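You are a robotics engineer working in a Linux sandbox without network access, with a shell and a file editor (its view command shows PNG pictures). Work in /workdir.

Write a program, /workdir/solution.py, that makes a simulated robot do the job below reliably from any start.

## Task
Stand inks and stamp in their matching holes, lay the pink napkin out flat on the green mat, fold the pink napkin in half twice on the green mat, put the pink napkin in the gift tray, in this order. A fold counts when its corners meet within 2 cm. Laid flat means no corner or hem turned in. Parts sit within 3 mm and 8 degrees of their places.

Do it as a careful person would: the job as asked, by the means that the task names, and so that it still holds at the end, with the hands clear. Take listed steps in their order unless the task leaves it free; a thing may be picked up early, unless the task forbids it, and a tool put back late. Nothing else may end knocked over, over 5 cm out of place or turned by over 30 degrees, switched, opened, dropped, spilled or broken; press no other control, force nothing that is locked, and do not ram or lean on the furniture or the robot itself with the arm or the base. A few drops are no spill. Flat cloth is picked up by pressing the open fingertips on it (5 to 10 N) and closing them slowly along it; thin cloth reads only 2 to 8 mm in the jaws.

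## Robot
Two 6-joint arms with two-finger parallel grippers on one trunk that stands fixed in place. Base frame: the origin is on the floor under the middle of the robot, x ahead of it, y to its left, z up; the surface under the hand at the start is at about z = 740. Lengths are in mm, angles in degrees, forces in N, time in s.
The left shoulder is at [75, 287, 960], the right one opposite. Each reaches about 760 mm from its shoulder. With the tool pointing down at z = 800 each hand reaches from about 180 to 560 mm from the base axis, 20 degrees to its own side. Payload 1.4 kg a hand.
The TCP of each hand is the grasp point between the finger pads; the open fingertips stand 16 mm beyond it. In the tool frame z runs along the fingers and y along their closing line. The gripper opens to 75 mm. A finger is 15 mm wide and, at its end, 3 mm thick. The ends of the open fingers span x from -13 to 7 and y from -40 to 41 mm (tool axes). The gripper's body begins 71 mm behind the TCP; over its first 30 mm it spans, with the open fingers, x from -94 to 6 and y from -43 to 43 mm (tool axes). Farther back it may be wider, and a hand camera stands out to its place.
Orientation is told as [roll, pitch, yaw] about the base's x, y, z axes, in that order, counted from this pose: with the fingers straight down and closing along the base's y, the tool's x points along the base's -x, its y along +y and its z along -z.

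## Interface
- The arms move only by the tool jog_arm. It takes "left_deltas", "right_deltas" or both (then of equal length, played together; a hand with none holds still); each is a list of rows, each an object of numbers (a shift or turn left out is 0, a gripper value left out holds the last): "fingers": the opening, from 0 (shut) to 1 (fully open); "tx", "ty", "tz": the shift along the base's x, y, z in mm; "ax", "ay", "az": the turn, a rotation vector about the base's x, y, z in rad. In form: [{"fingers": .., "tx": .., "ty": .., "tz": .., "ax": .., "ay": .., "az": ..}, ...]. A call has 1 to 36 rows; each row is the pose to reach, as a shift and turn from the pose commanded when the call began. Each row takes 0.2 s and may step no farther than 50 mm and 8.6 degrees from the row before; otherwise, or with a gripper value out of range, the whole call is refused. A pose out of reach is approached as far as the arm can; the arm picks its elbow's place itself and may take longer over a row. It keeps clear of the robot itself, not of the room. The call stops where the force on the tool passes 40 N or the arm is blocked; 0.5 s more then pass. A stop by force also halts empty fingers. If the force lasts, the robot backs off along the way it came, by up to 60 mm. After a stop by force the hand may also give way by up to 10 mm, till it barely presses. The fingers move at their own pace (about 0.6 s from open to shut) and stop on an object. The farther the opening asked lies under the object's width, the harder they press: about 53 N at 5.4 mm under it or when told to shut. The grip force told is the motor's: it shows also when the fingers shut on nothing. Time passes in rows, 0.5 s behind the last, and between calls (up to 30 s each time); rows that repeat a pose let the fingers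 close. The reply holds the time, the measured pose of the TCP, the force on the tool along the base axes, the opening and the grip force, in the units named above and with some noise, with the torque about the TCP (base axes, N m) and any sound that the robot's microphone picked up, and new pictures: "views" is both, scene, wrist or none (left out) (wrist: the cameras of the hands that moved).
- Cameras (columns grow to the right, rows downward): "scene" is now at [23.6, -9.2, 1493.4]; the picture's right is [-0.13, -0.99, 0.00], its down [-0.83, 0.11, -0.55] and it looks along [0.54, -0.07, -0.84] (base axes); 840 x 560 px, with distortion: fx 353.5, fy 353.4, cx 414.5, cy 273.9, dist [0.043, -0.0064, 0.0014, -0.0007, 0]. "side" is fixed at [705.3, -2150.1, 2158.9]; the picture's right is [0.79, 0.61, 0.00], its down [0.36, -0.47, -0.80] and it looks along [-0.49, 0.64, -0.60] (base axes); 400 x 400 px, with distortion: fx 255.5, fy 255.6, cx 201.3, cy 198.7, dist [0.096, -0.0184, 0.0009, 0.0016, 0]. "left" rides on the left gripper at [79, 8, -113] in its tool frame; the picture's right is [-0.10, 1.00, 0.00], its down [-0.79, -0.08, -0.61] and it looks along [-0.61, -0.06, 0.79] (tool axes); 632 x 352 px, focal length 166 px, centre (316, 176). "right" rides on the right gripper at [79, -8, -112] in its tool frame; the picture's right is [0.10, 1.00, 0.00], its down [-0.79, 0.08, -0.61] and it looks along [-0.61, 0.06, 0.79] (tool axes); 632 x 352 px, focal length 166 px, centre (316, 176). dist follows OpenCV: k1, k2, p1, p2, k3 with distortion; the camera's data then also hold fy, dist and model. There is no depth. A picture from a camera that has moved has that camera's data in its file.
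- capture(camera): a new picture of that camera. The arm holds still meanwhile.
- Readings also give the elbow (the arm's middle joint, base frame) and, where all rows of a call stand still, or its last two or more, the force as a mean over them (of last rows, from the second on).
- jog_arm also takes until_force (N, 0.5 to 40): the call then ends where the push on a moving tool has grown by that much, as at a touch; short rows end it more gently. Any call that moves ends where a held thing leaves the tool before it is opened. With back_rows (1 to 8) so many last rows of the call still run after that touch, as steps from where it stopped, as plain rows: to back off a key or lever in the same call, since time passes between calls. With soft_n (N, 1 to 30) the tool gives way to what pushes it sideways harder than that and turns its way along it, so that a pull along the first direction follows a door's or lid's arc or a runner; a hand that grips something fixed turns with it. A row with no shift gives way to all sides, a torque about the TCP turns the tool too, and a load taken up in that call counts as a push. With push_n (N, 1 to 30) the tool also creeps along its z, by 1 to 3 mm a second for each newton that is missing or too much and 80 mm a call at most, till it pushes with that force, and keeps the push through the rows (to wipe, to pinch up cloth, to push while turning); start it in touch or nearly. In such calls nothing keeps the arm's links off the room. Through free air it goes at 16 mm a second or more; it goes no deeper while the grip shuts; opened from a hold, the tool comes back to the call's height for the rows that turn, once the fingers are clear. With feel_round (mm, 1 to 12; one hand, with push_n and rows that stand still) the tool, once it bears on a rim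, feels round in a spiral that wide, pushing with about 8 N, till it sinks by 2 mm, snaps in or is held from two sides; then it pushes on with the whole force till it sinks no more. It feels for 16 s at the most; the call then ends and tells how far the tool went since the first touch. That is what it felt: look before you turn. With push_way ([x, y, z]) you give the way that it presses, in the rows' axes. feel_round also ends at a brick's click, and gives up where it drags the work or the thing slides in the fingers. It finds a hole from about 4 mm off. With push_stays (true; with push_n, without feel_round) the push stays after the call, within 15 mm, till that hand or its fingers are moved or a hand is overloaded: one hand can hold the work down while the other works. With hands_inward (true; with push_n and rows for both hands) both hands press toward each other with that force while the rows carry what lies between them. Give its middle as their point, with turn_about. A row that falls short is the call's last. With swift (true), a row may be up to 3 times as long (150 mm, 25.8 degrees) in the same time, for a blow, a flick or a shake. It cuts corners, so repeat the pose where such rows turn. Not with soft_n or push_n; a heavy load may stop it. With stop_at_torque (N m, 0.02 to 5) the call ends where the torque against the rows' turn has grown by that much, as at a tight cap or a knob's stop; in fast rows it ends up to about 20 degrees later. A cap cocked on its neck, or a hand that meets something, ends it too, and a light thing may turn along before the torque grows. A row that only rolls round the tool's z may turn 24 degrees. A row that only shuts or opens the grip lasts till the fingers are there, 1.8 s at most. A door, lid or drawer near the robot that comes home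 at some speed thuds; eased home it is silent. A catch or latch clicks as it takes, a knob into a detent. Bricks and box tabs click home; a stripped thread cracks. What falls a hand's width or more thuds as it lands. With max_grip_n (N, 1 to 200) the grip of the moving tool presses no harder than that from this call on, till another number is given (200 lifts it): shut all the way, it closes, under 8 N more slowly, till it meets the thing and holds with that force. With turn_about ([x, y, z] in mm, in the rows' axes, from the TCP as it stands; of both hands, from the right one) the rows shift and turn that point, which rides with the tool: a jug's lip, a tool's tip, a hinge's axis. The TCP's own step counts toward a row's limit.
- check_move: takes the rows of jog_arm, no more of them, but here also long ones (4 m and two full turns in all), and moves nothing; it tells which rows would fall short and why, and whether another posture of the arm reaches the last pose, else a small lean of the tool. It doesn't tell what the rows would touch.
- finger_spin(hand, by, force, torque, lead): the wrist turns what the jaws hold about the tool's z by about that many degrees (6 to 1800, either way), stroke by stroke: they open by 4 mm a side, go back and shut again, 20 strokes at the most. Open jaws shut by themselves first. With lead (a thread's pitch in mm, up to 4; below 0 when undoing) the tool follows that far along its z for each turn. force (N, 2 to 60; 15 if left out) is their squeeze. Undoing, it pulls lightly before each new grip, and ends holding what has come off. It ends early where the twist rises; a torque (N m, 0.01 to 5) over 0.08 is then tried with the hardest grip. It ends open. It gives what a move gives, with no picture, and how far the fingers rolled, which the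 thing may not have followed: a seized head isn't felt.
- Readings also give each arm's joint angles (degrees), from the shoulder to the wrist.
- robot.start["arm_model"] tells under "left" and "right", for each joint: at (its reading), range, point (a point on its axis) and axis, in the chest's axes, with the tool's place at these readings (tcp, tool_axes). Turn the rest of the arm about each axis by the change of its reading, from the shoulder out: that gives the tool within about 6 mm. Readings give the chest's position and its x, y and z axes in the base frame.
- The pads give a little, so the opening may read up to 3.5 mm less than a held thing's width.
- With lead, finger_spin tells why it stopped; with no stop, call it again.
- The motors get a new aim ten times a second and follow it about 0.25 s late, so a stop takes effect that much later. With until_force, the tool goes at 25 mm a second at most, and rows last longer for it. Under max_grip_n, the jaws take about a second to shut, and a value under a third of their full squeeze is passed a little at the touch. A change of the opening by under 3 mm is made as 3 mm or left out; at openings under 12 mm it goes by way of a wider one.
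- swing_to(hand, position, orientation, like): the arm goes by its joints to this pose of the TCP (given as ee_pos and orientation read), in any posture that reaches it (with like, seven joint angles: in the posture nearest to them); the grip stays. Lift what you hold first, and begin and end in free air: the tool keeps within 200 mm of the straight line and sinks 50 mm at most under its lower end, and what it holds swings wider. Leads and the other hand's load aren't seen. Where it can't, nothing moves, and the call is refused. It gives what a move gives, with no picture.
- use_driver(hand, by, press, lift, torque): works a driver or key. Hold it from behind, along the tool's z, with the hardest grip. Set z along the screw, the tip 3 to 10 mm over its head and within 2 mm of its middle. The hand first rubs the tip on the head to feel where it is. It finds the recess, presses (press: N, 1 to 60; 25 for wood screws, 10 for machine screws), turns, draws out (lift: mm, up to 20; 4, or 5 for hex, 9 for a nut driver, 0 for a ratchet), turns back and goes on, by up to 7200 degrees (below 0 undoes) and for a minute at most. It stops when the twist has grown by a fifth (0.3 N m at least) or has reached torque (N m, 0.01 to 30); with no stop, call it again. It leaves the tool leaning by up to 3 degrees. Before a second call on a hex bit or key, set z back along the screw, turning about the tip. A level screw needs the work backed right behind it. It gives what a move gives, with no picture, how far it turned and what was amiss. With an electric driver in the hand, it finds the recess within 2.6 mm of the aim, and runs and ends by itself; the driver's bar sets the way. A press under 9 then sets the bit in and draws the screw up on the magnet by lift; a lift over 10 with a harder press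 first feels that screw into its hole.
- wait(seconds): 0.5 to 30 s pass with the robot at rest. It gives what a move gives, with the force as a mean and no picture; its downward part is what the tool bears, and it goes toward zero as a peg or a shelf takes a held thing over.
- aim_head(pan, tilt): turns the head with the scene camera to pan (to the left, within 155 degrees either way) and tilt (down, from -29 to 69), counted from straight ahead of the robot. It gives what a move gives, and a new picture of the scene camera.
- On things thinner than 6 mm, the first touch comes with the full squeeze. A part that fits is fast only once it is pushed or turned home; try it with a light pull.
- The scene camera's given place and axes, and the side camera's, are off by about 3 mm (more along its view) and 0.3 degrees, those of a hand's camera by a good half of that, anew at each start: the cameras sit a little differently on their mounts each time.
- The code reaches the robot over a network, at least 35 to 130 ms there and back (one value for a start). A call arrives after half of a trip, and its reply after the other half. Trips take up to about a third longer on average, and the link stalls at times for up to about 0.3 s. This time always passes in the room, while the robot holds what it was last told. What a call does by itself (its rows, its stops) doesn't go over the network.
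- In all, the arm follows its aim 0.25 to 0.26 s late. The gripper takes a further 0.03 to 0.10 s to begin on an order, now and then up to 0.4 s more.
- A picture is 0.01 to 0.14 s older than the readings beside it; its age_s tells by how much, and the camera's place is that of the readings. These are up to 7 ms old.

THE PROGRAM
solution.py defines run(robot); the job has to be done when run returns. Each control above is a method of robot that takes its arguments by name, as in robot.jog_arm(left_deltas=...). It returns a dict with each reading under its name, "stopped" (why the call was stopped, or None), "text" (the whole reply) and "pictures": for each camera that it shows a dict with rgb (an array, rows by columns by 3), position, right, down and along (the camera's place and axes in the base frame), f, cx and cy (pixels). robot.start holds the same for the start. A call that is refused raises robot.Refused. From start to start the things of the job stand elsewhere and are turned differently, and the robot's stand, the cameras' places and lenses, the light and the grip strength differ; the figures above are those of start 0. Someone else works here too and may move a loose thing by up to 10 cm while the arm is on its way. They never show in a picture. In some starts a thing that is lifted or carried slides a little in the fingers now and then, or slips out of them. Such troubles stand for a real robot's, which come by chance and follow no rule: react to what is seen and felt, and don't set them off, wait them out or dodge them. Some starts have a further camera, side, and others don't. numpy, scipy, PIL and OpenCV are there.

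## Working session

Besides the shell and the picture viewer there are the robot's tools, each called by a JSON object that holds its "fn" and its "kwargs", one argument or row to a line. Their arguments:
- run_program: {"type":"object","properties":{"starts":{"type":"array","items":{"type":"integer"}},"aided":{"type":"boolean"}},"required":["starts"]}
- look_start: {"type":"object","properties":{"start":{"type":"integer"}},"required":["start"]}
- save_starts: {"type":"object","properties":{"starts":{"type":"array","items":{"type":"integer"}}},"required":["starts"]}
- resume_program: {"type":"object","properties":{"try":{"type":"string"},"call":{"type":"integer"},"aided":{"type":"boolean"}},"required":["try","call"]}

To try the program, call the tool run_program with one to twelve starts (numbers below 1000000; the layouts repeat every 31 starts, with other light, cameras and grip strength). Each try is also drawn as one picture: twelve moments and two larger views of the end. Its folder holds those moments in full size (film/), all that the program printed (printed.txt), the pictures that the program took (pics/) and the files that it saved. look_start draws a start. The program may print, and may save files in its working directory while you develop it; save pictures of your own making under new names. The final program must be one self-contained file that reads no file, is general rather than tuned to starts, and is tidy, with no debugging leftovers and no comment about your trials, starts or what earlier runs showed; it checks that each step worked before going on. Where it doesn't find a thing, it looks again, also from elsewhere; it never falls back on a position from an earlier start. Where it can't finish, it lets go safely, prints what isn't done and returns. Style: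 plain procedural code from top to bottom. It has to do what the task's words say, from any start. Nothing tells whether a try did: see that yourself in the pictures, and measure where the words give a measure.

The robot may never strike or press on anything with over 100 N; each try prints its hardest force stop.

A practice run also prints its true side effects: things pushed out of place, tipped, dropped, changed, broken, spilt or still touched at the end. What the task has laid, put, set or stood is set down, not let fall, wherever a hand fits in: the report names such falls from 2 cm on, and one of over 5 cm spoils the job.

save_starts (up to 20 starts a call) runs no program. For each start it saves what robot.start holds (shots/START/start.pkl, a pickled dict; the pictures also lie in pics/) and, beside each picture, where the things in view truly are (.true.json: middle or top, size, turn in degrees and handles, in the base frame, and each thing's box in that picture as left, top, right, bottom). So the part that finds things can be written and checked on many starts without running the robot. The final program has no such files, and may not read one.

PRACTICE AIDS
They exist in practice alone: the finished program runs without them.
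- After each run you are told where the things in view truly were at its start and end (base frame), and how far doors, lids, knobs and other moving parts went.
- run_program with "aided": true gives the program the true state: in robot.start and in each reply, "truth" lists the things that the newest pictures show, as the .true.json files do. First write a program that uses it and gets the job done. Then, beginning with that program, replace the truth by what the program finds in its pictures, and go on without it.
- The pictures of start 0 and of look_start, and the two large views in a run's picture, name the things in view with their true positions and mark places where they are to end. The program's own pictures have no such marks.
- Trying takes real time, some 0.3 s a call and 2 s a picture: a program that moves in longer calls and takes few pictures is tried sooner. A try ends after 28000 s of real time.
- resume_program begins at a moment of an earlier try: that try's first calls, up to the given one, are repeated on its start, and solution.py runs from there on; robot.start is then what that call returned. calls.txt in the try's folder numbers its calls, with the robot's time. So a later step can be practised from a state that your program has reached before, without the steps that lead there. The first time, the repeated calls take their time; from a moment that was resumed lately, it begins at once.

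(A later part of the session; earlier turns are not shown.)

View /tmp/a.png

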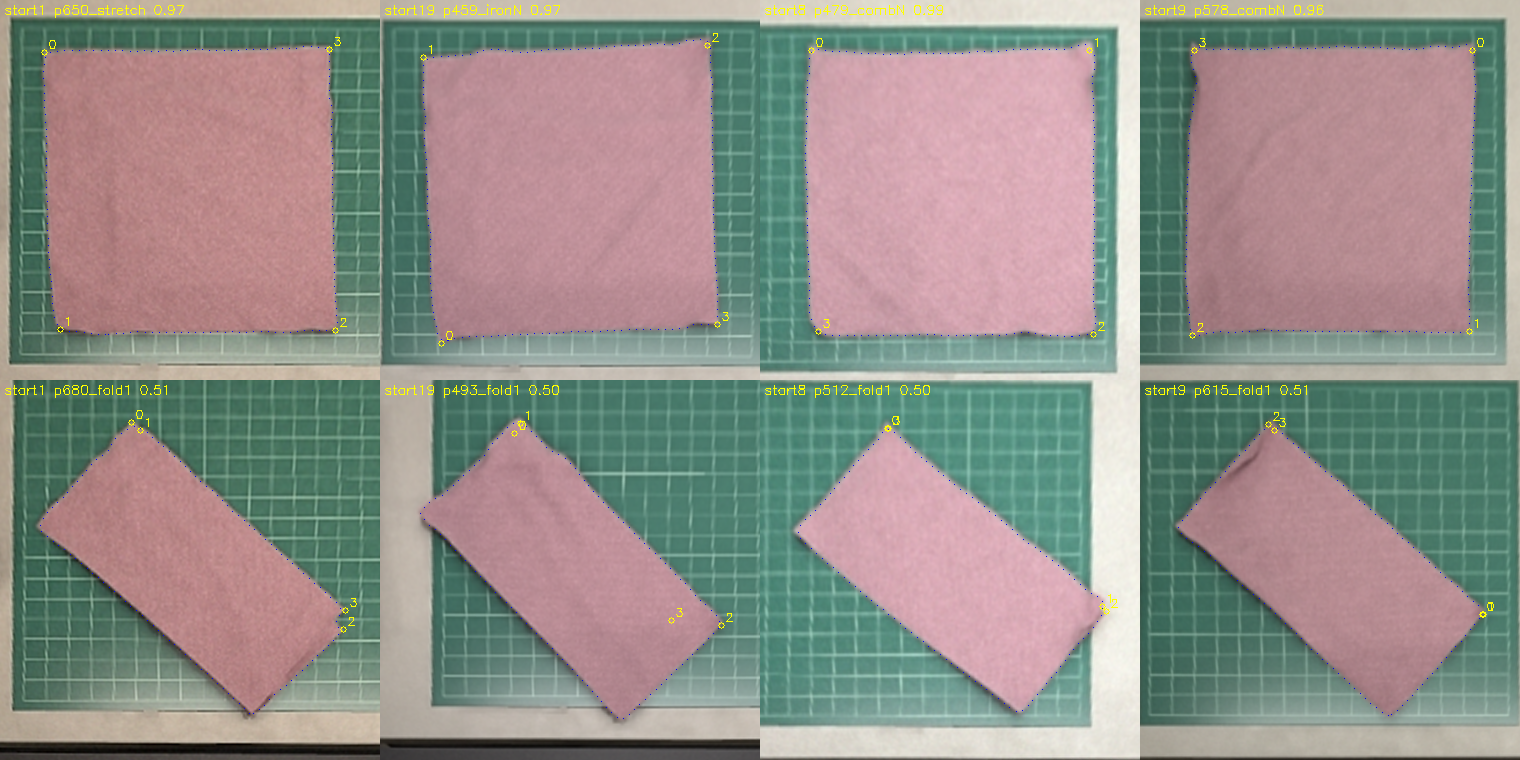

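```bash
cd /workdir/dev; wc -l p*.py; cat p5_fold.py
```

```text
   592 p1_base.py
   183 p2_see.py
   481 p3_parts.py
   614 p4_cloth.py
   177 p5_fold.py
   195 p6_tray.py
    49 p7_main.py
    18 pk.py
    22 plan.py
  2331 total


# ---------------------------------------------------------------- folding the napkin

def descent(run, hang, trail):
    """The fingertips' way in laying down cloth that hangs so far, as (distance still to go, height, trail).

    It begins at a shallow slope, so that the hems are drawn out behind and not tucked under.
    """
    return (run, hang + 18, trail - 4), (hang - 14, hang - 14, trail), (24, 25, trail), (0, 14, trail)


def carrying(S, side, frame, hold, ahead, height, trail):
    """The best (cost, pose) for a hand in a frame, with its fingers trailing along x by about trail degrees.

    hold is the hand's (y in the frame, yaw in the frame, lean).
    """
    aside, turn, lean = hold
    point, yaw, best = from_frame(frame, [ahead, aside], MAT_Z + height), max(np.degrees(frame[2]) + turn, -122), (np.inf, None)
    for roll in sorted(range(-48, 49, 4), key=lambda roll: abs(roll - trail)):
        if abs(roll - trail) / 5 < best[0]:
            pose = tips_at(point, tool(yaw, lean, -np.sign(turn) * roll))
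            cost = min(strain(S, side, pose, SHUT_HAND), 300 - margin(S, side, *pose)) + abs(roll - trail) / 5
            best = min(best, (cost, pose), key=lambda entry: entry[0])
    return best


def plan_fold(S, start, choices, opening, frames, costs, hang, trail):
    """The cheapest (cost, frame, holds, descent) for pinching in the start frame and laying down in one of these frames.

    choices lists the (cost, holds) to choose from.
    """
    def effort(frame, holds, stage):
        found = {side: carrying(S, side, frame, hold, *stage) for side, hold in holds.items()}
        return found['left'][0] + found['right'][0] + crowding(S, {side: found[side][1] for side in SIDES})

    points, options, best = hand_points(opening), [], (np.inf, None, None, None)
    for cost, holds in choices:
        poses = [{side: tips_at(from_frame(start, [0, aside], MAT_Z + z), tool(np.degrees(start[2]) + turn, lean))
                  for side, (aside, turn, lean) in holds.items()} for z in (-6, 50)]
        options.append((cost + sum(max(strain(S, side, pair[side], points) for pair in poses) for side in SIDES)
                        + crowding(S, poses[0]), holds))
    for pinching, holds in sorted(options, key=lambda option: option[0])[:6]:
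        for cost, frame in zip(costs + pinching, frames):
            cost += 2 * effort(frame, holds, (0, 14, trail)) if cost < best[0] else 0
            for short in (0, 30, 60, 90):
                if cost + short / 4 < best[0]:
                    way = descent(300 - short, hang, trail)
                    best = min(best, (cost + short / 4 + effort(frame, holds, way[0]), frame, holds, way), key=lambda entry: entry[0])
    return best


def likeliest(S, frames, footprint, extra, count=24):
    """Those of these frames, and their costs, in which a footprint lies best on the mat and clear of the tray."""
    costs = frame_costs(S, frames, footprint, [], 1.0, extra)
    return frames[np.argsort(costs)[:count]], np.sort(costs)[:count]


def plan_first_fold(S, line):
    """The (cost, frame, holds, descent, start frame) for lifting the flat napkin by its left and right edge, and laying it aslant."""
    corners = four_corners(line)
    start, half = abreast((corners[1] + corners[2]) / 2, (corners[0] + corners[3]) / 2)
    frames = grid(S['mat'][0] + np.arange(-155, 51, 15), S['mat'][1] + np.arange(-75, 181, 15), np.radians([-43, -47]))
    far = np.linalg.norm(in_frames(frames, [(60, 0)])[:, 0] - arm_base('right'), axis=1)
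    frames, costs = likeliest(S, frames, oblong(12, 108, 126), np.abs(frames[:, 1] - 60) / 15 + 3 * np.maximum(far - 505, 0), 90)
    choices = [((left + right) / 3, {'left': (half - 20, -90, left), 'right': (20 - half, 90, right)})
               for left, right in grid(range(1, 20, 6), range(1, 20, 6))]
    return *plan_fold(S, start, choices, 44, frames, costs, 149, 40), start


def plan_second_fold(S, line):
    """The same for lifting the doubled napkin by its long edges, and laying it toward the robot."""
    corners = four_corners(line)
    first = np.linalg.norm(corners - np.roll(corners, 1, 0), axis=1).argmax()
    middles = ((corners + np.roll(corners, 1, 0)) / 2)[[first, first - 2]]
    start, half = abreast(*sorted(middles, key=lambda middle: -middle[1]))
    frames = grid(np.arange(340, 461, 20), S['mat'][1] + np.arange(-120, 121, 20), np.radians([-20, -10, 0, 10]))
    frames, costs = likeliest(S, frames, oblong(-30, 130, 78), np.abs(frames - [380, -30, -0.1]) @ [0.1, 0.1, 15], 40)
    choices = [((left + right) / 4 + 90 - turn, {'left': (half - 20, -90, left), 'right': (20 - half, turn, right)})
               for left, right, turn in grid(range(16, 41, 4), range(4, 33, 4), (90, 86, 82, 76))]
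    return *plan_fold(S, start, choices, 70, frames, costs, 138, 48), start


def napkin_end(pic, spot, yaw, way):
    """How far the napkin reaches to the left (way 1) or right (-1) of a hand at a spot, in that hand's picture."""
    reach = np.arange(80, 186)
    points = from_frame(np.r_[spot, np.radians(yaw)], grid(range(-8, 9, 4), way * reach), CLOTH_Z + 1)
    pinkness = (sample(smooth(pic, 0.7) / pic['white'], project(pic, points)) @ [1, -2, 1]).reshape(-1, len(reach)).mean(0)
    fall = pinkness[:-4] - pinkness[4:]
    weights = np.maximum(fall - 0.6 * fall.max(), 0) + 1e-9
    return weights @ reach[2:-2] / weights.sum()


def centred(S, bites, opening):
    """The bites, moved to just midway between the napkin's ends as each hand's own camera sees them."""
    result = dict(bites)
    if come_down(S, bites, opening, 20):
        for side, (spot, yaw, lean) in bites.items():
            pic = hand_picture(S, side)
            left, right = napkin_end(pic, spot, yaw, 1), napkin_end(pic, spot, yaw, -1)
            keep(S, pic, 'centre'); say('centred', side, round(left, 1), round(right, 1))  #DEV
            if abs(left + right - NAPKIN - 6) < 8 and abs(left - right) < 20:
                result[side] = spot + toward(yaw + 90) * (left - right) / 2, yaw, lean
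    return result


def fold(S, plan, opening, force, widen, thickest):
    """Pinches the napkin at both ends of its middle line, lifts it so that it hangs doubled, and lays it down.

    A pinch that has missed, or has caught a lump thicker than thickest, is spread out again.
    """
    _, frame, holds, stages, start = plan
    bites = {side: (from_frame(start, [0, aside], 0)[:2], np.degrees(start[2]) + turn, lean) for side, (aside, turn, lean) in holds.items()}
    def log(t, f): say(t, to_frame(f, corners(S)).T.round().astype(int).tolist(), (nap()[:, 2] - 742).astype(int), [width(S, side) for side in SIDES], [miss(S, side).round().astype(int).tolist() for side in SIDES])  #DEV
    say('fold', round(plan[0]), start * [1, 1, 57.3], frame * [1, 1, 57.3], {s: np.round(h).tolist() for s, h in holds.items()}, stages[0]); log('before', start); S['last'] = frame  #DEV
    bites = centred(S, bites, opening)
    if not pinch(S, bites, opening, force) or max(width(S, side) for side in SIDES) > thickest:
        if press(S, bites, 3):
            grip(S, dict.fromkeys(SIDES, np.linspace(8, opening, 6)), rows=7)
        lift_off(S)
        return
    log('pinched', start)  #DEV
    holds = {side: (aside + np.sign(aside) * widen, turn, lean) for side, (aside, turn, lean) in holds.items()}

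    def sweep(way, **options):
        paths = {side: [carrying(S, side, where, hold, *stage)[1] for where, stage in way] for side, hold in holds.items()}
        return move(S, paths, **options) and all(holds_cloth(S, side) for side in SIDES)

    ahead, height, trail = stages[0]
    top = np.r_[from_frame(frame, [ahead, 0], 0)[:2], frame[2]]
    up = [(start + (top - start) * share, (0, height + 20 * (1 - share ** 2), trail * share)) for share in np.linspace(0, 1, 7)]
    if not (sweep([(start, (0, height / 2, 0)), up[0]], step=24) and sweep(up[1:], step=26, turn=5, hold=3)):
        return
    settle(S, SIDES, 4, 1)
    log('hanging', frame)  #DEV
    down = [(frame, np.add(a, np.subtract(b, a) * share)) for a, b in zip(stages, stages[1:]) for share in (0.5, 1)]
    if not sweep(down[:2], step=26, hold=1): return  #DEV
    log('touched', frame); keep(S, head_picture(S), 'hang'); down = down[2:]  #DEV
    if sweep(down, step=26, hold=2):
        log('laid', frame)  #DEV
        S['let go at'] = [tips(S, side) for side in SIDES]
        grip(S, dict.fromkeys(SIDES, 22))
        sweep([(frame, (-opening / 2 - 4, 16, stages[-1][2]))], step=10)


def misfit(line, length, breadth):
    """By how many mm an outline differs from an oblong of this size."""
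    sides = sorted(cv2.minAreaRect(np.float32(line))[1])
    return max(abs(sides[0] - breadth), abs(sides[1] - length), abs(area(line) - length * breadth) / length)


def look_at_fold(S):
    release(S, opening=26, height=14)
    line = look_at_napkin(S, z=CLOTH_Z + 2)
    judged(S, line); checkpoint(S, '%s_%d' % (S['tag'], DEV['calls']))  #DEV
    return line


def fold_twice(S):
    """Lays the napkin flat and folds it twice, beginning anew if a fold turns out badly.  Gives the packet's outline."""
    loose = []
    for _ in range(8):
        line, plan = lay_flat(S, loose)
        checkpoint(S, 'flat%d' % DEV['calls']); S['tag'] = 'fold1'  #DEV
        fold(S, plan, 44, 7, 3, 12)
        line, loose = look_at_fold(S), []
        for thickest in (5.5, 7, 12):
            if misfit(line, 316, 158) < 12 and (plan := plan_second_fold(S, line))[0] < 300:
                S['tag'] = 'fold2'  #DEV
                fold(S, plan, 70, 10, -1, thickest)
                line = look_at_fold(S)
                loose = [from_frame(plan[1], [135, -75], 0)[:2]] if misfit(line, 158, 156) < 30 else []
        if loose and misfit(line, 158, 156) < 16:
            iron(S, line, {'right': 0}, 8)
            S['tag'] = 'pressed'  #DEV
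            return look_at_fold(S)
    raise Trouble('the folds do not come out neatly')
```

```bash
cd /workdir/dev; cat p4_cloth.py | head -420
```

```text
# ---------------------------------------------------------------- seeing the napkin

NAPKIN = 312.0
CLOTH_Z = 744.0
SHUT_HAND = hand_points(10)
PRESS_REACH = (275.0, 690.0)


def resampled(line, spacing=2.0):
    closed = np.vstack([line, line[:1]])
    run = np.r_[0, np.cumsum(np.linalg.norm(np.diff(closed, axis=0), axis=1))]
    return np.stack([np.interp(np.arange(0, run[-1], spacing), run, closed[:, k]) for k in (0, 1)], 1)


def napkin_outline(pic, mat, z=CLOTH_Z):
    """The napkin's outline at a height, anticlockwise with a point every 2 mm, or None."""
    low = mat[:2] + [-300, -640]
    cells = low + 2.0 * np.moveaxis(np.indices((350, 600)), 0, -1)
    pixels = project(pic, np.dstack([cells, np.full(cells.shape[:2], z)]))
    mask = ((sample(likeness(pic, 'pink'), pixels) > 0.5) & in_picture(pic, pixels)).astype(np.uint8)
    mask = cv2.morphologyEx(cv2.morphologyEx(mask, cv2.MORPH_CLOSE, square(3)), cv2.MORPH_OPEN, square(3))
    line = max(cv2.findContours(mask, cv2.RETR_EXTERNAL, cv2.CHAIN_APPROX_NONE)[0], key=cv2.contourArea, default=None)
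    if line is None or cv2.contourArea(line) < 1000:
        return None
    line = low + 2.0 * line[:, 0, ::-1]
    line = resampled(gaussian_filter1d(line, 1.5, axis=0, mode='wrap')[::1 if area(line) > 0 else -1])
    outward = unit(np.roll(line, -2, 0) - np.roll(line, 2, 0))[:, ::-1] * [1, -1]
    offsets = np.arange(-7, 7.1, 1.0)
    scans = line[:, None] + outward[:, None] * offsets[:, None]
    colours = sample(smooth(pic, 0.7) / pic['white'], project(pic, np.dstack([scans, np.full(scans.shape[:2], z)])))
    pinkness = colours @ [1, -2, 1]
    fall = pinkness[:, :-4] - pinkness[:, 4:]
    weights = np.maximum(fall - 0.6 * fall.max(1, keepdims=True), 0) + 1e-9
    shifts = gaussian_filter1d(weights @ offsets[2:-2] / weights.sum(1), 1.5, mode='wrap')
    return resampled(line + outward * shifts[:, None])


def area(line):
    return cv2.contourArea(np.float32(line), True)


def depth_in(line, points):
    """How far points lie inside an outline."""
    line = np.float32(line[::2])
    return np.array([cv2.pointPolygonTest(line, (float(x), float(y)), True) for x, y in points[:, :2]])


def corner_at(line, index):
    """The corner near a point of the outline: its tip, its angle, its two edges' ways and how far they run straight."""
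    line = np.roll(line, -index, 0)
    ways, middles, runs = [], [], []
    for edge in (line, line[::-1]):
        middle = edge[4:22].mean(0)
        way = np.linalg.svd(edge[4:22] - middle)[2][0]
        way *= np.sign(way @ (middle - line[0]))
        run = 22
        while run < min(170, len(edge) // 2):
            chord = unit(edge[run] - edge[4])
            if np.abs((edge[4:run] - edge[4]) @ [chord[1], -chord[0]]).max() > 4:
                break
            run += 1
        ways, middles, runs = ways + [way], middles + [middle], runs + [2.0 * run]
    angle = (heading(ways[1]) - heading(ways[0])) % 360
    tip = line[0]
    if 50 < angle < 130:
        tip = middles[0] + ways[0] * np.linalg.solve(np.c_[ways[0], -ways[1]], middles[1] - middles[0])[0]
    return {'tip': tip, 'angle': angle, 'ways': ways, 'runs': runs, 'blunt': np.linalg.norm(line - tip, axis=1).min(),
            'index': index}


def corners_of(line):
    """All corners that stick out of the outline."""
    ahead, behind = unit(np.roll(line, -12, 0) - line), unit(line - np.roll(line, 12, 0))
    turn = np.degrees(np.arctan2(behind[:, 0] * ahead[:, 1] - behind[:, 1] * ahead[:, 0], (ahead * behind).sum(1)))
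    peaks = np.flatnonzero((turn == maximum_filter1d(turn, 21, mode='wrap')) & (turn > min(35, turn.max() - 1)))
    return [corner_at(line, index) for index in peaks]


def doubt(corner):
    """How unlike a flat corner of the napkin a corner of its outline is."""
    return abs(corner['angle'] - 90) + 3 * max(corner['blunt'] - 3, 0) + sum(max(90 - run, 0) for run in corner['runs']) / 4


def edge_doubt(line, first, second):
    """How unlike an edge of the napkin the outline is from one of its corners to another."""
    stretch = np.roll(line, -first['index'], 0)[:(second['index'] - first['index']) % len(line)]
    chord, surplus = second['tip'] - first['tip'], 2.0 * len(stretch) - 305
    bulge = np.ptp((stretch - first['tip']) @ unit([chord[1], -chord[0]]))
    return (doubt(first) + doubt(second) + bulge) / 2 + max(surplus, -0.3 * surplus) + max(np.linalg.norm(chord) - 315, 0)


def four_corners(line):
    """Where the four straight sides that fit an outline meet, anticlockwise from the far right."""
    box = cv2.boxPoints(cv2.minAreaRect(np.float32(line))).astype(float)
    box = box[np.argsort([(heading(corner - box.mean(0)) + 90) % 360 for corner in box])]
    sides = []
    for start, end in zip(box, np.roll(box, -1, 0)):
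        along, inward = to_frame(np.r_[start, np.radians(heading(end - start))], line).T
        size, breadth = np.linalg.norm(end - start), inward.max()
        near = line[(np.abs(along - size / 2) < 0.38 * size) & (inward < breadth / 4)]
        sides.append(cv2.fitLine(np.float32(near if len(near) > 5 else [start, end]), cv2.DIST_HUBER, 2, 0.01, 0.01).reshape(2, 2))
    return np.array([b + v * np.linalg.solve(np.c_[u, -v], b - a)[1] for (u, a), (v, b) in zip(np.roll(sides, 1, 0), sides)])


def frame_of(corners):
    ahead = unit(corners[0] + corners[1] - corners[2] - corners[3])
    left = unit(corners[1] + corners[2] - corners[0] - corners[3])
    return np.r_[corners.mean(0), np.radians(heading(ahead + [left[1], -left[0]]))]


def bluntness(line):
    """By how many mm an outline falls short of each of its four corners."""
    return np.linalg.norm(line[:, None] - four_corners(line), axis=2).min(0)


def roughness(line):
    """By how many mm the worst corner, hem or side of an outline falls short of the flat napkin's."""
    corners = four_corners(line)
    dent = depth_in(resampled(corners), line).max()
    notch = depth_in(resampled(cv2.convexHull(np.float32(line))[:, 0]), line).max()
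    short = NAPKIN - np.linalg.norm(corners - np.roll(corners, 1, 0), axis=1).min()
    return max(dent, 0.7 * bluntness(line).max(), notch, 0.7 * short, NAPKIN - area(line) / NAPKIN)


def look_at_napkin(S, sides=tuple(SIDES), z=CLOTH_Z):
    """Takes these hands out of the way and gives the napkin's outline."""
    withdraw(S, sides)
    pic = head_picture(S)
    line = napkin_outline(pic, S['mat'], z)
    keep(S, dict(pic, line=line), S.get('tag', ''))  #DEV
    naplog(S.get('tag', ''))  #DEV
    if line is None:
        raise Trouble('the napkin is not in view')
    return line


# ---------------------------------------------------------------- handling the napkin

def stance(S, side, xy, yaw, opening):
    """The cost and the lean with which a hand that faces yaw can press its fingertips on the table at a point."""
    points, best = hand_points(opening), (np.inf, None)
    for lean in sorted(range(-15, 55, 3), key=lambda lean: abs(lean - 4)):
        cost = abs(lean - 4) / 3
        if cost < best[0]:
            low, high = (tips_at(at(xy, MAT_Z + z), tool(yaw, lean)) for z in (-14, 60))
            spare = min(margin(S, side, *low), margin(S, side, *high))
            if spare > 3:
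                gap = min(room(S, side, low, points), room(S, side, high, points))
                best = min(best, (cost + 0.6 * max(12 - spare, 0) + max(8 - gap, 0) + 20 * max(-gap, 0), lean),
                           key=lambda entry: entry[0])
    return best


def bite_near(S, side, line, target, yaw=None, opening=34.0, inset=13.0):
    """The best (cost, point, yaw, lean) for pinching near a target with both fingertips on the napkin."""
    yaw = heading(target - arm_base(side)) if yaw is None else yaw
    spots = target + grid(np.arange(-57, 58, 3), np.arange(-57, 58, 3))
    spots = spots[depth_in(line, spots) > inset]
    best = (np.inf, None, None, None)
    for turn in sorted(range(-90, 91, 15), key=abs):
        if abs(turn) / 10 < best[0]:
            half = toward(yaw + turn + 90) * opening / 2
            good = spots[np.minimum(depth_in(line, spots + half), depth_in(line, spots - half)) > inset]
            if len(good):
                spot = good[np.linalg.norm(good - target, axis=1).argmin()]
                effort, lean = stance(S, side, spot, yaw + turn, opening)
                cost = effort + abs(turn) / 10 + max(np.linalg.norm(spot - target) - 36, 0) / 2
                best = min(best, (cost, spot, yaw + turn, lean), key=lambda entry: entry[0])
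    return best


def crowding(S, poses):
    gap = apart(S, poses)
    return max(15 - gap, 0) / 2 + 5 * max(3 - gap, 0)


def abreast(first, second):
    """The frame that has these points on its y axis, the first one to the left, and half their distance."""
    return np.r_[(first + second) / 2, np.radians(wrap(heading(first - second) - 90))], np.linalg.norm(first - second) / 2


def pressing(S, side, pose, force):
    """The pose to aim at so that the fingertips press straight down with a force where this pose puts them."""
    q = joints_for(S, side, *pose)
    heights = [p[2] + TIP * R[2, 2] for p, R in (forward(side, q + change) for change in 1e-3 * np.eye(7, 6))]
    return true_pose(side, S['model'][side], q - force * (np.array(heights[:6]) - heights[6]) / STIFFNESS)


def over(bites, height):
    """The poses that have the fingertips at a height over the mat at each (point, yaw, lean[, roll])."""
    return {side: tips_at(at(xy, MAT_Z + height), tool(*angles)) for side, (xy, *angles) in bites.items()}


def come_down(S, bites, opening, height=10.0):
    """Brings the open fingertips to just above the cloth, two hands from their own sides.  False if they did not get there."""
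    for side, (p, R) in over(bites, 70).items():
        if np.linalg.norm(p - S['aim'][side][0]) > 70:
            near = len(bites) == 2 and apart(S, over(bites, 70)) < 90
            if not travel(S, side, (p + near * np.array([-25, 80 * SIDES[side], 0]), R), fingers={side: opening}):
                return False
    way = {side: [over(bites, z)[side] for z in (55, 35)] for side in bites}
    if not (move(S, way, hold=1, fingers=dict.fromkeys(bites, opening)) and move(S, over(bites, height), step=15, hold=1)):
        return False
    settle(S, bites, 2, 3)
    return True


def press(S, bites, force):
    return move(S, {side: [pose, pressing(S, side, pose, force)] for side, pose in over(bites, 0).items()}, step=10, hold=2)


def press_at(S, bites, force):
    """Presses the open fingertips on the cloth, and sets them down anew where they have come to stand amiss."""
    aims = dict(bites)
    for count in range(4):
        while not press(S, aims, force) and force > 12:
            force *= 0.85
        misses = {side: tips(S, side) - xy for side, (xy, *_) in bites.items()}
        amiss = [side for side in bites if (np.abs(to_frame(np.r_[0, 0, np.radians(bites[side][1])], misses[side])) > [4.5, 2.2]).any()]
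        S['misses'] = (S['misses'] if count else []) + [[to_frame(np.r_[0, 0, np.radians(bites[side][1])], misses[side]).round().astype(int).tolist() for side in bites]]  #DEV
        if not amiss or count == 3:
            return
        move(S, over(aims, 9), step=10, hold=1)
        aims.update({side: (aims[side][0] - 0.7 * misses[side], *aims[side][1:]) for side in amiss})
        move(S, over(aims, 9), hold=1)


def pinch_once(S, bites, opening, force):
    if not come_down(S, bites, opening):
        return
    press_at(S, bites, force)
    for _ in range(10):
        rows = round(max(width(S, side) for side in bites) / 5) + 1
        steps = {side: np.linspace(width(S, side), 0, rows + 1)[1:] for side in bites}
        if grip(S, {side: np.where(step < 4, 0, step) for side, step in steps.items()}, rows=rows):
            break
        press(S, bites, force)
    move(S, {side: [pose, over(bites, 28)[side]] for side, pose in over(bites, 4).items()}, step=12, hold=1)
    say('pinch', opening, force, [(side[0], np.r_[tuple(b)].round().astype(int).tolist()) for side, b in bites.items()], S['misses'], [width(S, side) for side in bites])  #DEV


def pinch(S, bites, opening, force, middle=None):
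    """Presses the open fingertips on the cloth at each (point, yaw, lean), shuts them and lifts a little.

    A hand that comes up empty tries again wider and harder, and a little nearer to the middle if that is given.
    """
    pinch_once(S, bites, opening, force)
    again = {side: (xy if middle is None else xy + 9 * unit(middle - xy), *angles)
             for side, (xy, *angles) in bites.items() if not holds_cloth(S, side)}
    if again:
        pinch_once(S, again, min(opening + 10, 74), force + 4)
    return all(holds_cloth(S, side) for side in bites)


def holds_cloth(S, side):
    return 0.9 < width(S, side) < 22


def tips(S, side):
    p, R = hand(S, side)
    return (p + TIP * R[:, 2])[:2]


def aloft(S, side, xy, z, yaw=None):
    """The pose with the fingertips at a point, or as near to it as the arm reaches."""
    xy = np.array(xy[:2], float)
    while not (found := reaching(S, side, at(xy, z), yaw, np.interp(xy[0], (270, 310), (-8, 2)), 6)):
        xy -= 5 * unit(xy - arm_base(side) - 450 * unit(xy - arm_base(side)))
    return tips_at(at(xy, z), tool(*found))


def frames_round(S, turns):
    return grid(np.arange(230, 720, 5), S['mat'][1] + np.arange(-420, 150, 5), np.radians(turns))


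def in_frames(frames, points):
    """The same points laid out in each of many frames."""
    c, s = np.cos(frames[:, 2:]), np.sin(frames[:, 2:])
    u, v = np.array(points, float).T
    return np.dstack([frames[:, :1] + c * u - s * v, frames[:, 1:2] + s * u + c * v])


def oblong(back, front, half):
    return np.array([(back, -half), (front, -half), (front, half), (back, half)], float)


def frame_costs(S, frames, footprint, reaches, on_mat=0.0, extra=0.0):
    """For each frame, how badly a footprint keeps clear of the tray and these (side, point, limit) are in reach."""
    covered = in_frames(frames, resampled(np.array(footprint, float), 25))
    gaps = off_tray(S, covered)
    cost = extra + 2 * np.maximum(S['mat'][:2] + [-205, -420] - covered, 0).max((1, 2))
    cost += on_mat * np.maximum(np.abs(to_frame(S['mat'], in_frames(frames, footprint))) - MAT_SIZE / 2 + 25, 0).max(1).sum(1)
    cost += 0.3 * np.maximum(25 - gaps.min(1), 0) ** 2 + 40 * (gaps < 1).sum(1)
    for side, point, limit in reaches:
        point = in_frames(frames, [point])[:, 0]
        far = np.linalg.norm(point - arm_base(side), axis=1)
        cost += np.maximum(far - limit, 0) ** 2 / 100 + np.maximum(260 - far, 0) + np.maximum(265 - point[:, 0], 0)
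    return cost


def best_frame(S, frames, *wishes):
    return frames[frame_costs(S, frames, *wishes).argmin()]


def lift(S, goals, length):
    """Takes the hands that hold the napkin up to these poses; two hands turn about their middle."""
    def spread_of(poses):
        spots = np.array([p + TIP * R[:, 2] for p, R in poses])[:, :2]
        return spots.mean(0), spots - spots.mean(0)

    starts = [S['aim'][side] for side in goals]
    least = min(np.linalg.norm(spread_of(poses)[1][0]) for poses in (starts, goals.values()))
    paths = {side: [(p + UP * 50, R)] for side, (p, R) in zip(goals, starts)}
    for share, height in ((0.3, 0.55), (0.65, 0.85)):
        poses = [between(start, goal, share) for start, goal in zip(starts, goals.values())]
        middle, offsets = spread_of(poses)
        for side, (_, R), offset in zip(goals, poses, offsets):
            spot = middle + unit(offset) * max(np.linalg.norm(offset), least)
            paths[side].append(aloft(S, side, spot, MAT_Z + height * length, heading(R[:, 1]) - 90))
    return move(S, {side: path + [goals[side]] for side, path in paths.items()}, step=32, hold=1)


def lay(S, frame, length, holds, slack=0.0):
    """Lifts the held napkin clear and lays it down so that it trails from the frame's origin along its x.

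    holds gives each hand's (y in the frame, yaw).  Two hands part by up to slack more, till the napkin is taut.
    """
    def point(side, ahead):
        return from_frame(frame, [ahead, holds[side][0] + np.sign(holds[side][0]) * wider], 0)[:2]

    def stage(ahead, z):
        return {side: aloft(S, side, point(side, ahead), z, yaw) for side, (_, yaw) in holds.items()}

    top, run, wider = MAT_Z + length + 12, length + 90, 0.0
    while run > length and not all(point(side, run)[0] > max(250, S['mat'][0] - 200)
                                   and reaching(S, side, at(point(side, run), top), yaw, 2, 6)
                                   for side, (_, yaw) in holds.items()):
        run -= 5
    middle = 0.55 * run
    if not lift(S, stage(middle, top + 20), length):
        return False
    settle(S, holds, 4, 1)
    for _ in range(int(slack / 8)):
        wider += 8
        move(S, stage(middle, top + 20), hold=1)
        settle(S, holds, 4, 1)
        lack = abs(holds['left'][0]) + wider - abreast(tips(S, 'left'), tips(S, 'right'))[1]
        if lack > 7:
            wider -= lack + 5
            break
    move(S, stage(run, top), step=26, hold=3)
    naplog('up run %d wider %d' % (run, wider))  #DEV
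    late = 0.6 * (run - length)
    stages = [stage(late + (run - late) * share, MAT_Z + 24 + (top - MAT_Z - 24) * share) for share in (0.8, 0.6, 0.4, 0.2, 0)]
    return (move(S, {side: [poses[side] for poses in stages + [stage(0, MAT_Z + 16)]] for side in holds}, step=26, hold=1)
            and all(holds_cloth(S, side) for side in holds))


def release(S, sides=tuple(SIDES), opening=40.0, height=6.0):
    """Lets go of the napkin on the table.  What still hangs from a hand is first brought down over the mat."""
    def heights(z):
        return {side: (at(S['aim'][side][0], z - TIP * S['aim'][side][1][2, 2]), S['aim'][side][1]) for side in sides}

    empty = [side for side in sides if width(S, side) > 22]
    withdraw(S, empty)
    sides = [side for side in sides if side not in empty]
    if any(hand(S, side)[0][2] > MAT_Z + 75 for side in sides):
        spots = {side: S['mat'][:2] + [-30, -80 + 100 * SIDES[side] * (len(sides) - 1)] for side in sides}
        move(S, {side: [aloft(S, side, spot, z) for z in (max(S['aim'][side][0][2], 900), 800)] for side, spot in spots.items()}, step=28)
    if sides:
        move(S, heights(MAT_Z + height), step=14, hold=1)
        grip(S, dict.fromkeys(sides, opening))
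        move(S, heights(MAT_Z + 70), step=22)


# ---------------------------------------------------------------- laying the napkin out flat

def flat_place(S, ahead):
    """The frame for the flat napkin, so far ahead of the mat's middle."""
    frames = grid([S['mat'][0] + ahead], S['mat'][1] + np.arange(-130, 60, 4), np.radians([-6, -3, 0, 3, 6]))
    return best_frame(S, frames, oblong(-157, 157, 157), [(side, (0, 135 * sign), 450) for side, sign in SIDES.items()],
                      4.0, 200 * np.abs(frames[:, 2]))


def lay_out(S, way, half, twists, slack):
    """Lays the napkin from both hands on the mat, trailing away from the robot (way 1) or toward it, and lets go."""
    place = flat_place(S, -24 * way)
    origin = from_frame(place, [way * (14 - NAPKIN / 2), 0], 0)
    frame = np.r_[np.clip(origin[0], 270, 660), origin[1], place[2] + np.radians(90 - 90 * way)]
    holds = {side: (sign * way * half, np.degrees(place[2]) + twists[side]) for side, sign in SIDES.items()}
    say('lay out', way, frame, round(half), twists, slack)  #DEV
    if lay(S, frame, NAPKIN - 14, holds, slack):
        S['let go at'] = [tips(S, side) for side in SIDES]
        half = abreast(*S['let go at'])[1]

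        def poses(out, z, force=0):
            spots = {side: from_frame(frame, [0, sign * way * (half + out)], 0) for side, sign in SIDES.items()}
            return {side: pressing(S, side, aloft(S, side, spots[side], MAT_Z + z, holds[side][1]), force) for side in SIDES}

        move(S, poses(-4, 0, 2), step=8, hold=1)
        move(S, poses(20, 0, 2), step=4.4, fingers=dict.fromkeys(SIDES, np.linspace(0, 38, 7)[1:]), hold=2)
        move(S, poses(20, 60), step=20)


def trail_from_corner(S, line, loose):
    """Lays the napkin along its diagonal from a corner in the right hand.  Gives the outline, or None."""
    options = [(doubt(corner) / 2, corner['tip']) for corner in corners_of(line)] + [(-30, tip) for tip in loose]
    for count in range(2):
        bites = [(cost + 15 * S['dice'].random(), bite_near(S, 'right', line, target))
                 for cost, target in sorted(options, key=lambda option: option[0])[:5]]
        cost, (effort, *bite) = min(bites, key=lambda entry: entry[0] + entry[1][0])
        frame = best_frame(S, frames_round(S, np.arange(40, 101, 10)), [(0, 0), (260, -130), (430, 0), (260, 150)],
                           [('right', (0, 0), 350), ('right', (490, 0), 590), ('left', (270, -60), 500)])
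        if not (effort < np.inf and pinch(S, {'right': bite}, 34, 6, line.mean(0)) and lay(S, frame, 400, {'right': (0, None)})):
            return None
        S['tag'] = 'kite'  #DEV
        line = look_at_napkin(S, ['left'])
        far = np.linalg.norm(line - tips(S, 'right'), axis=1)
```

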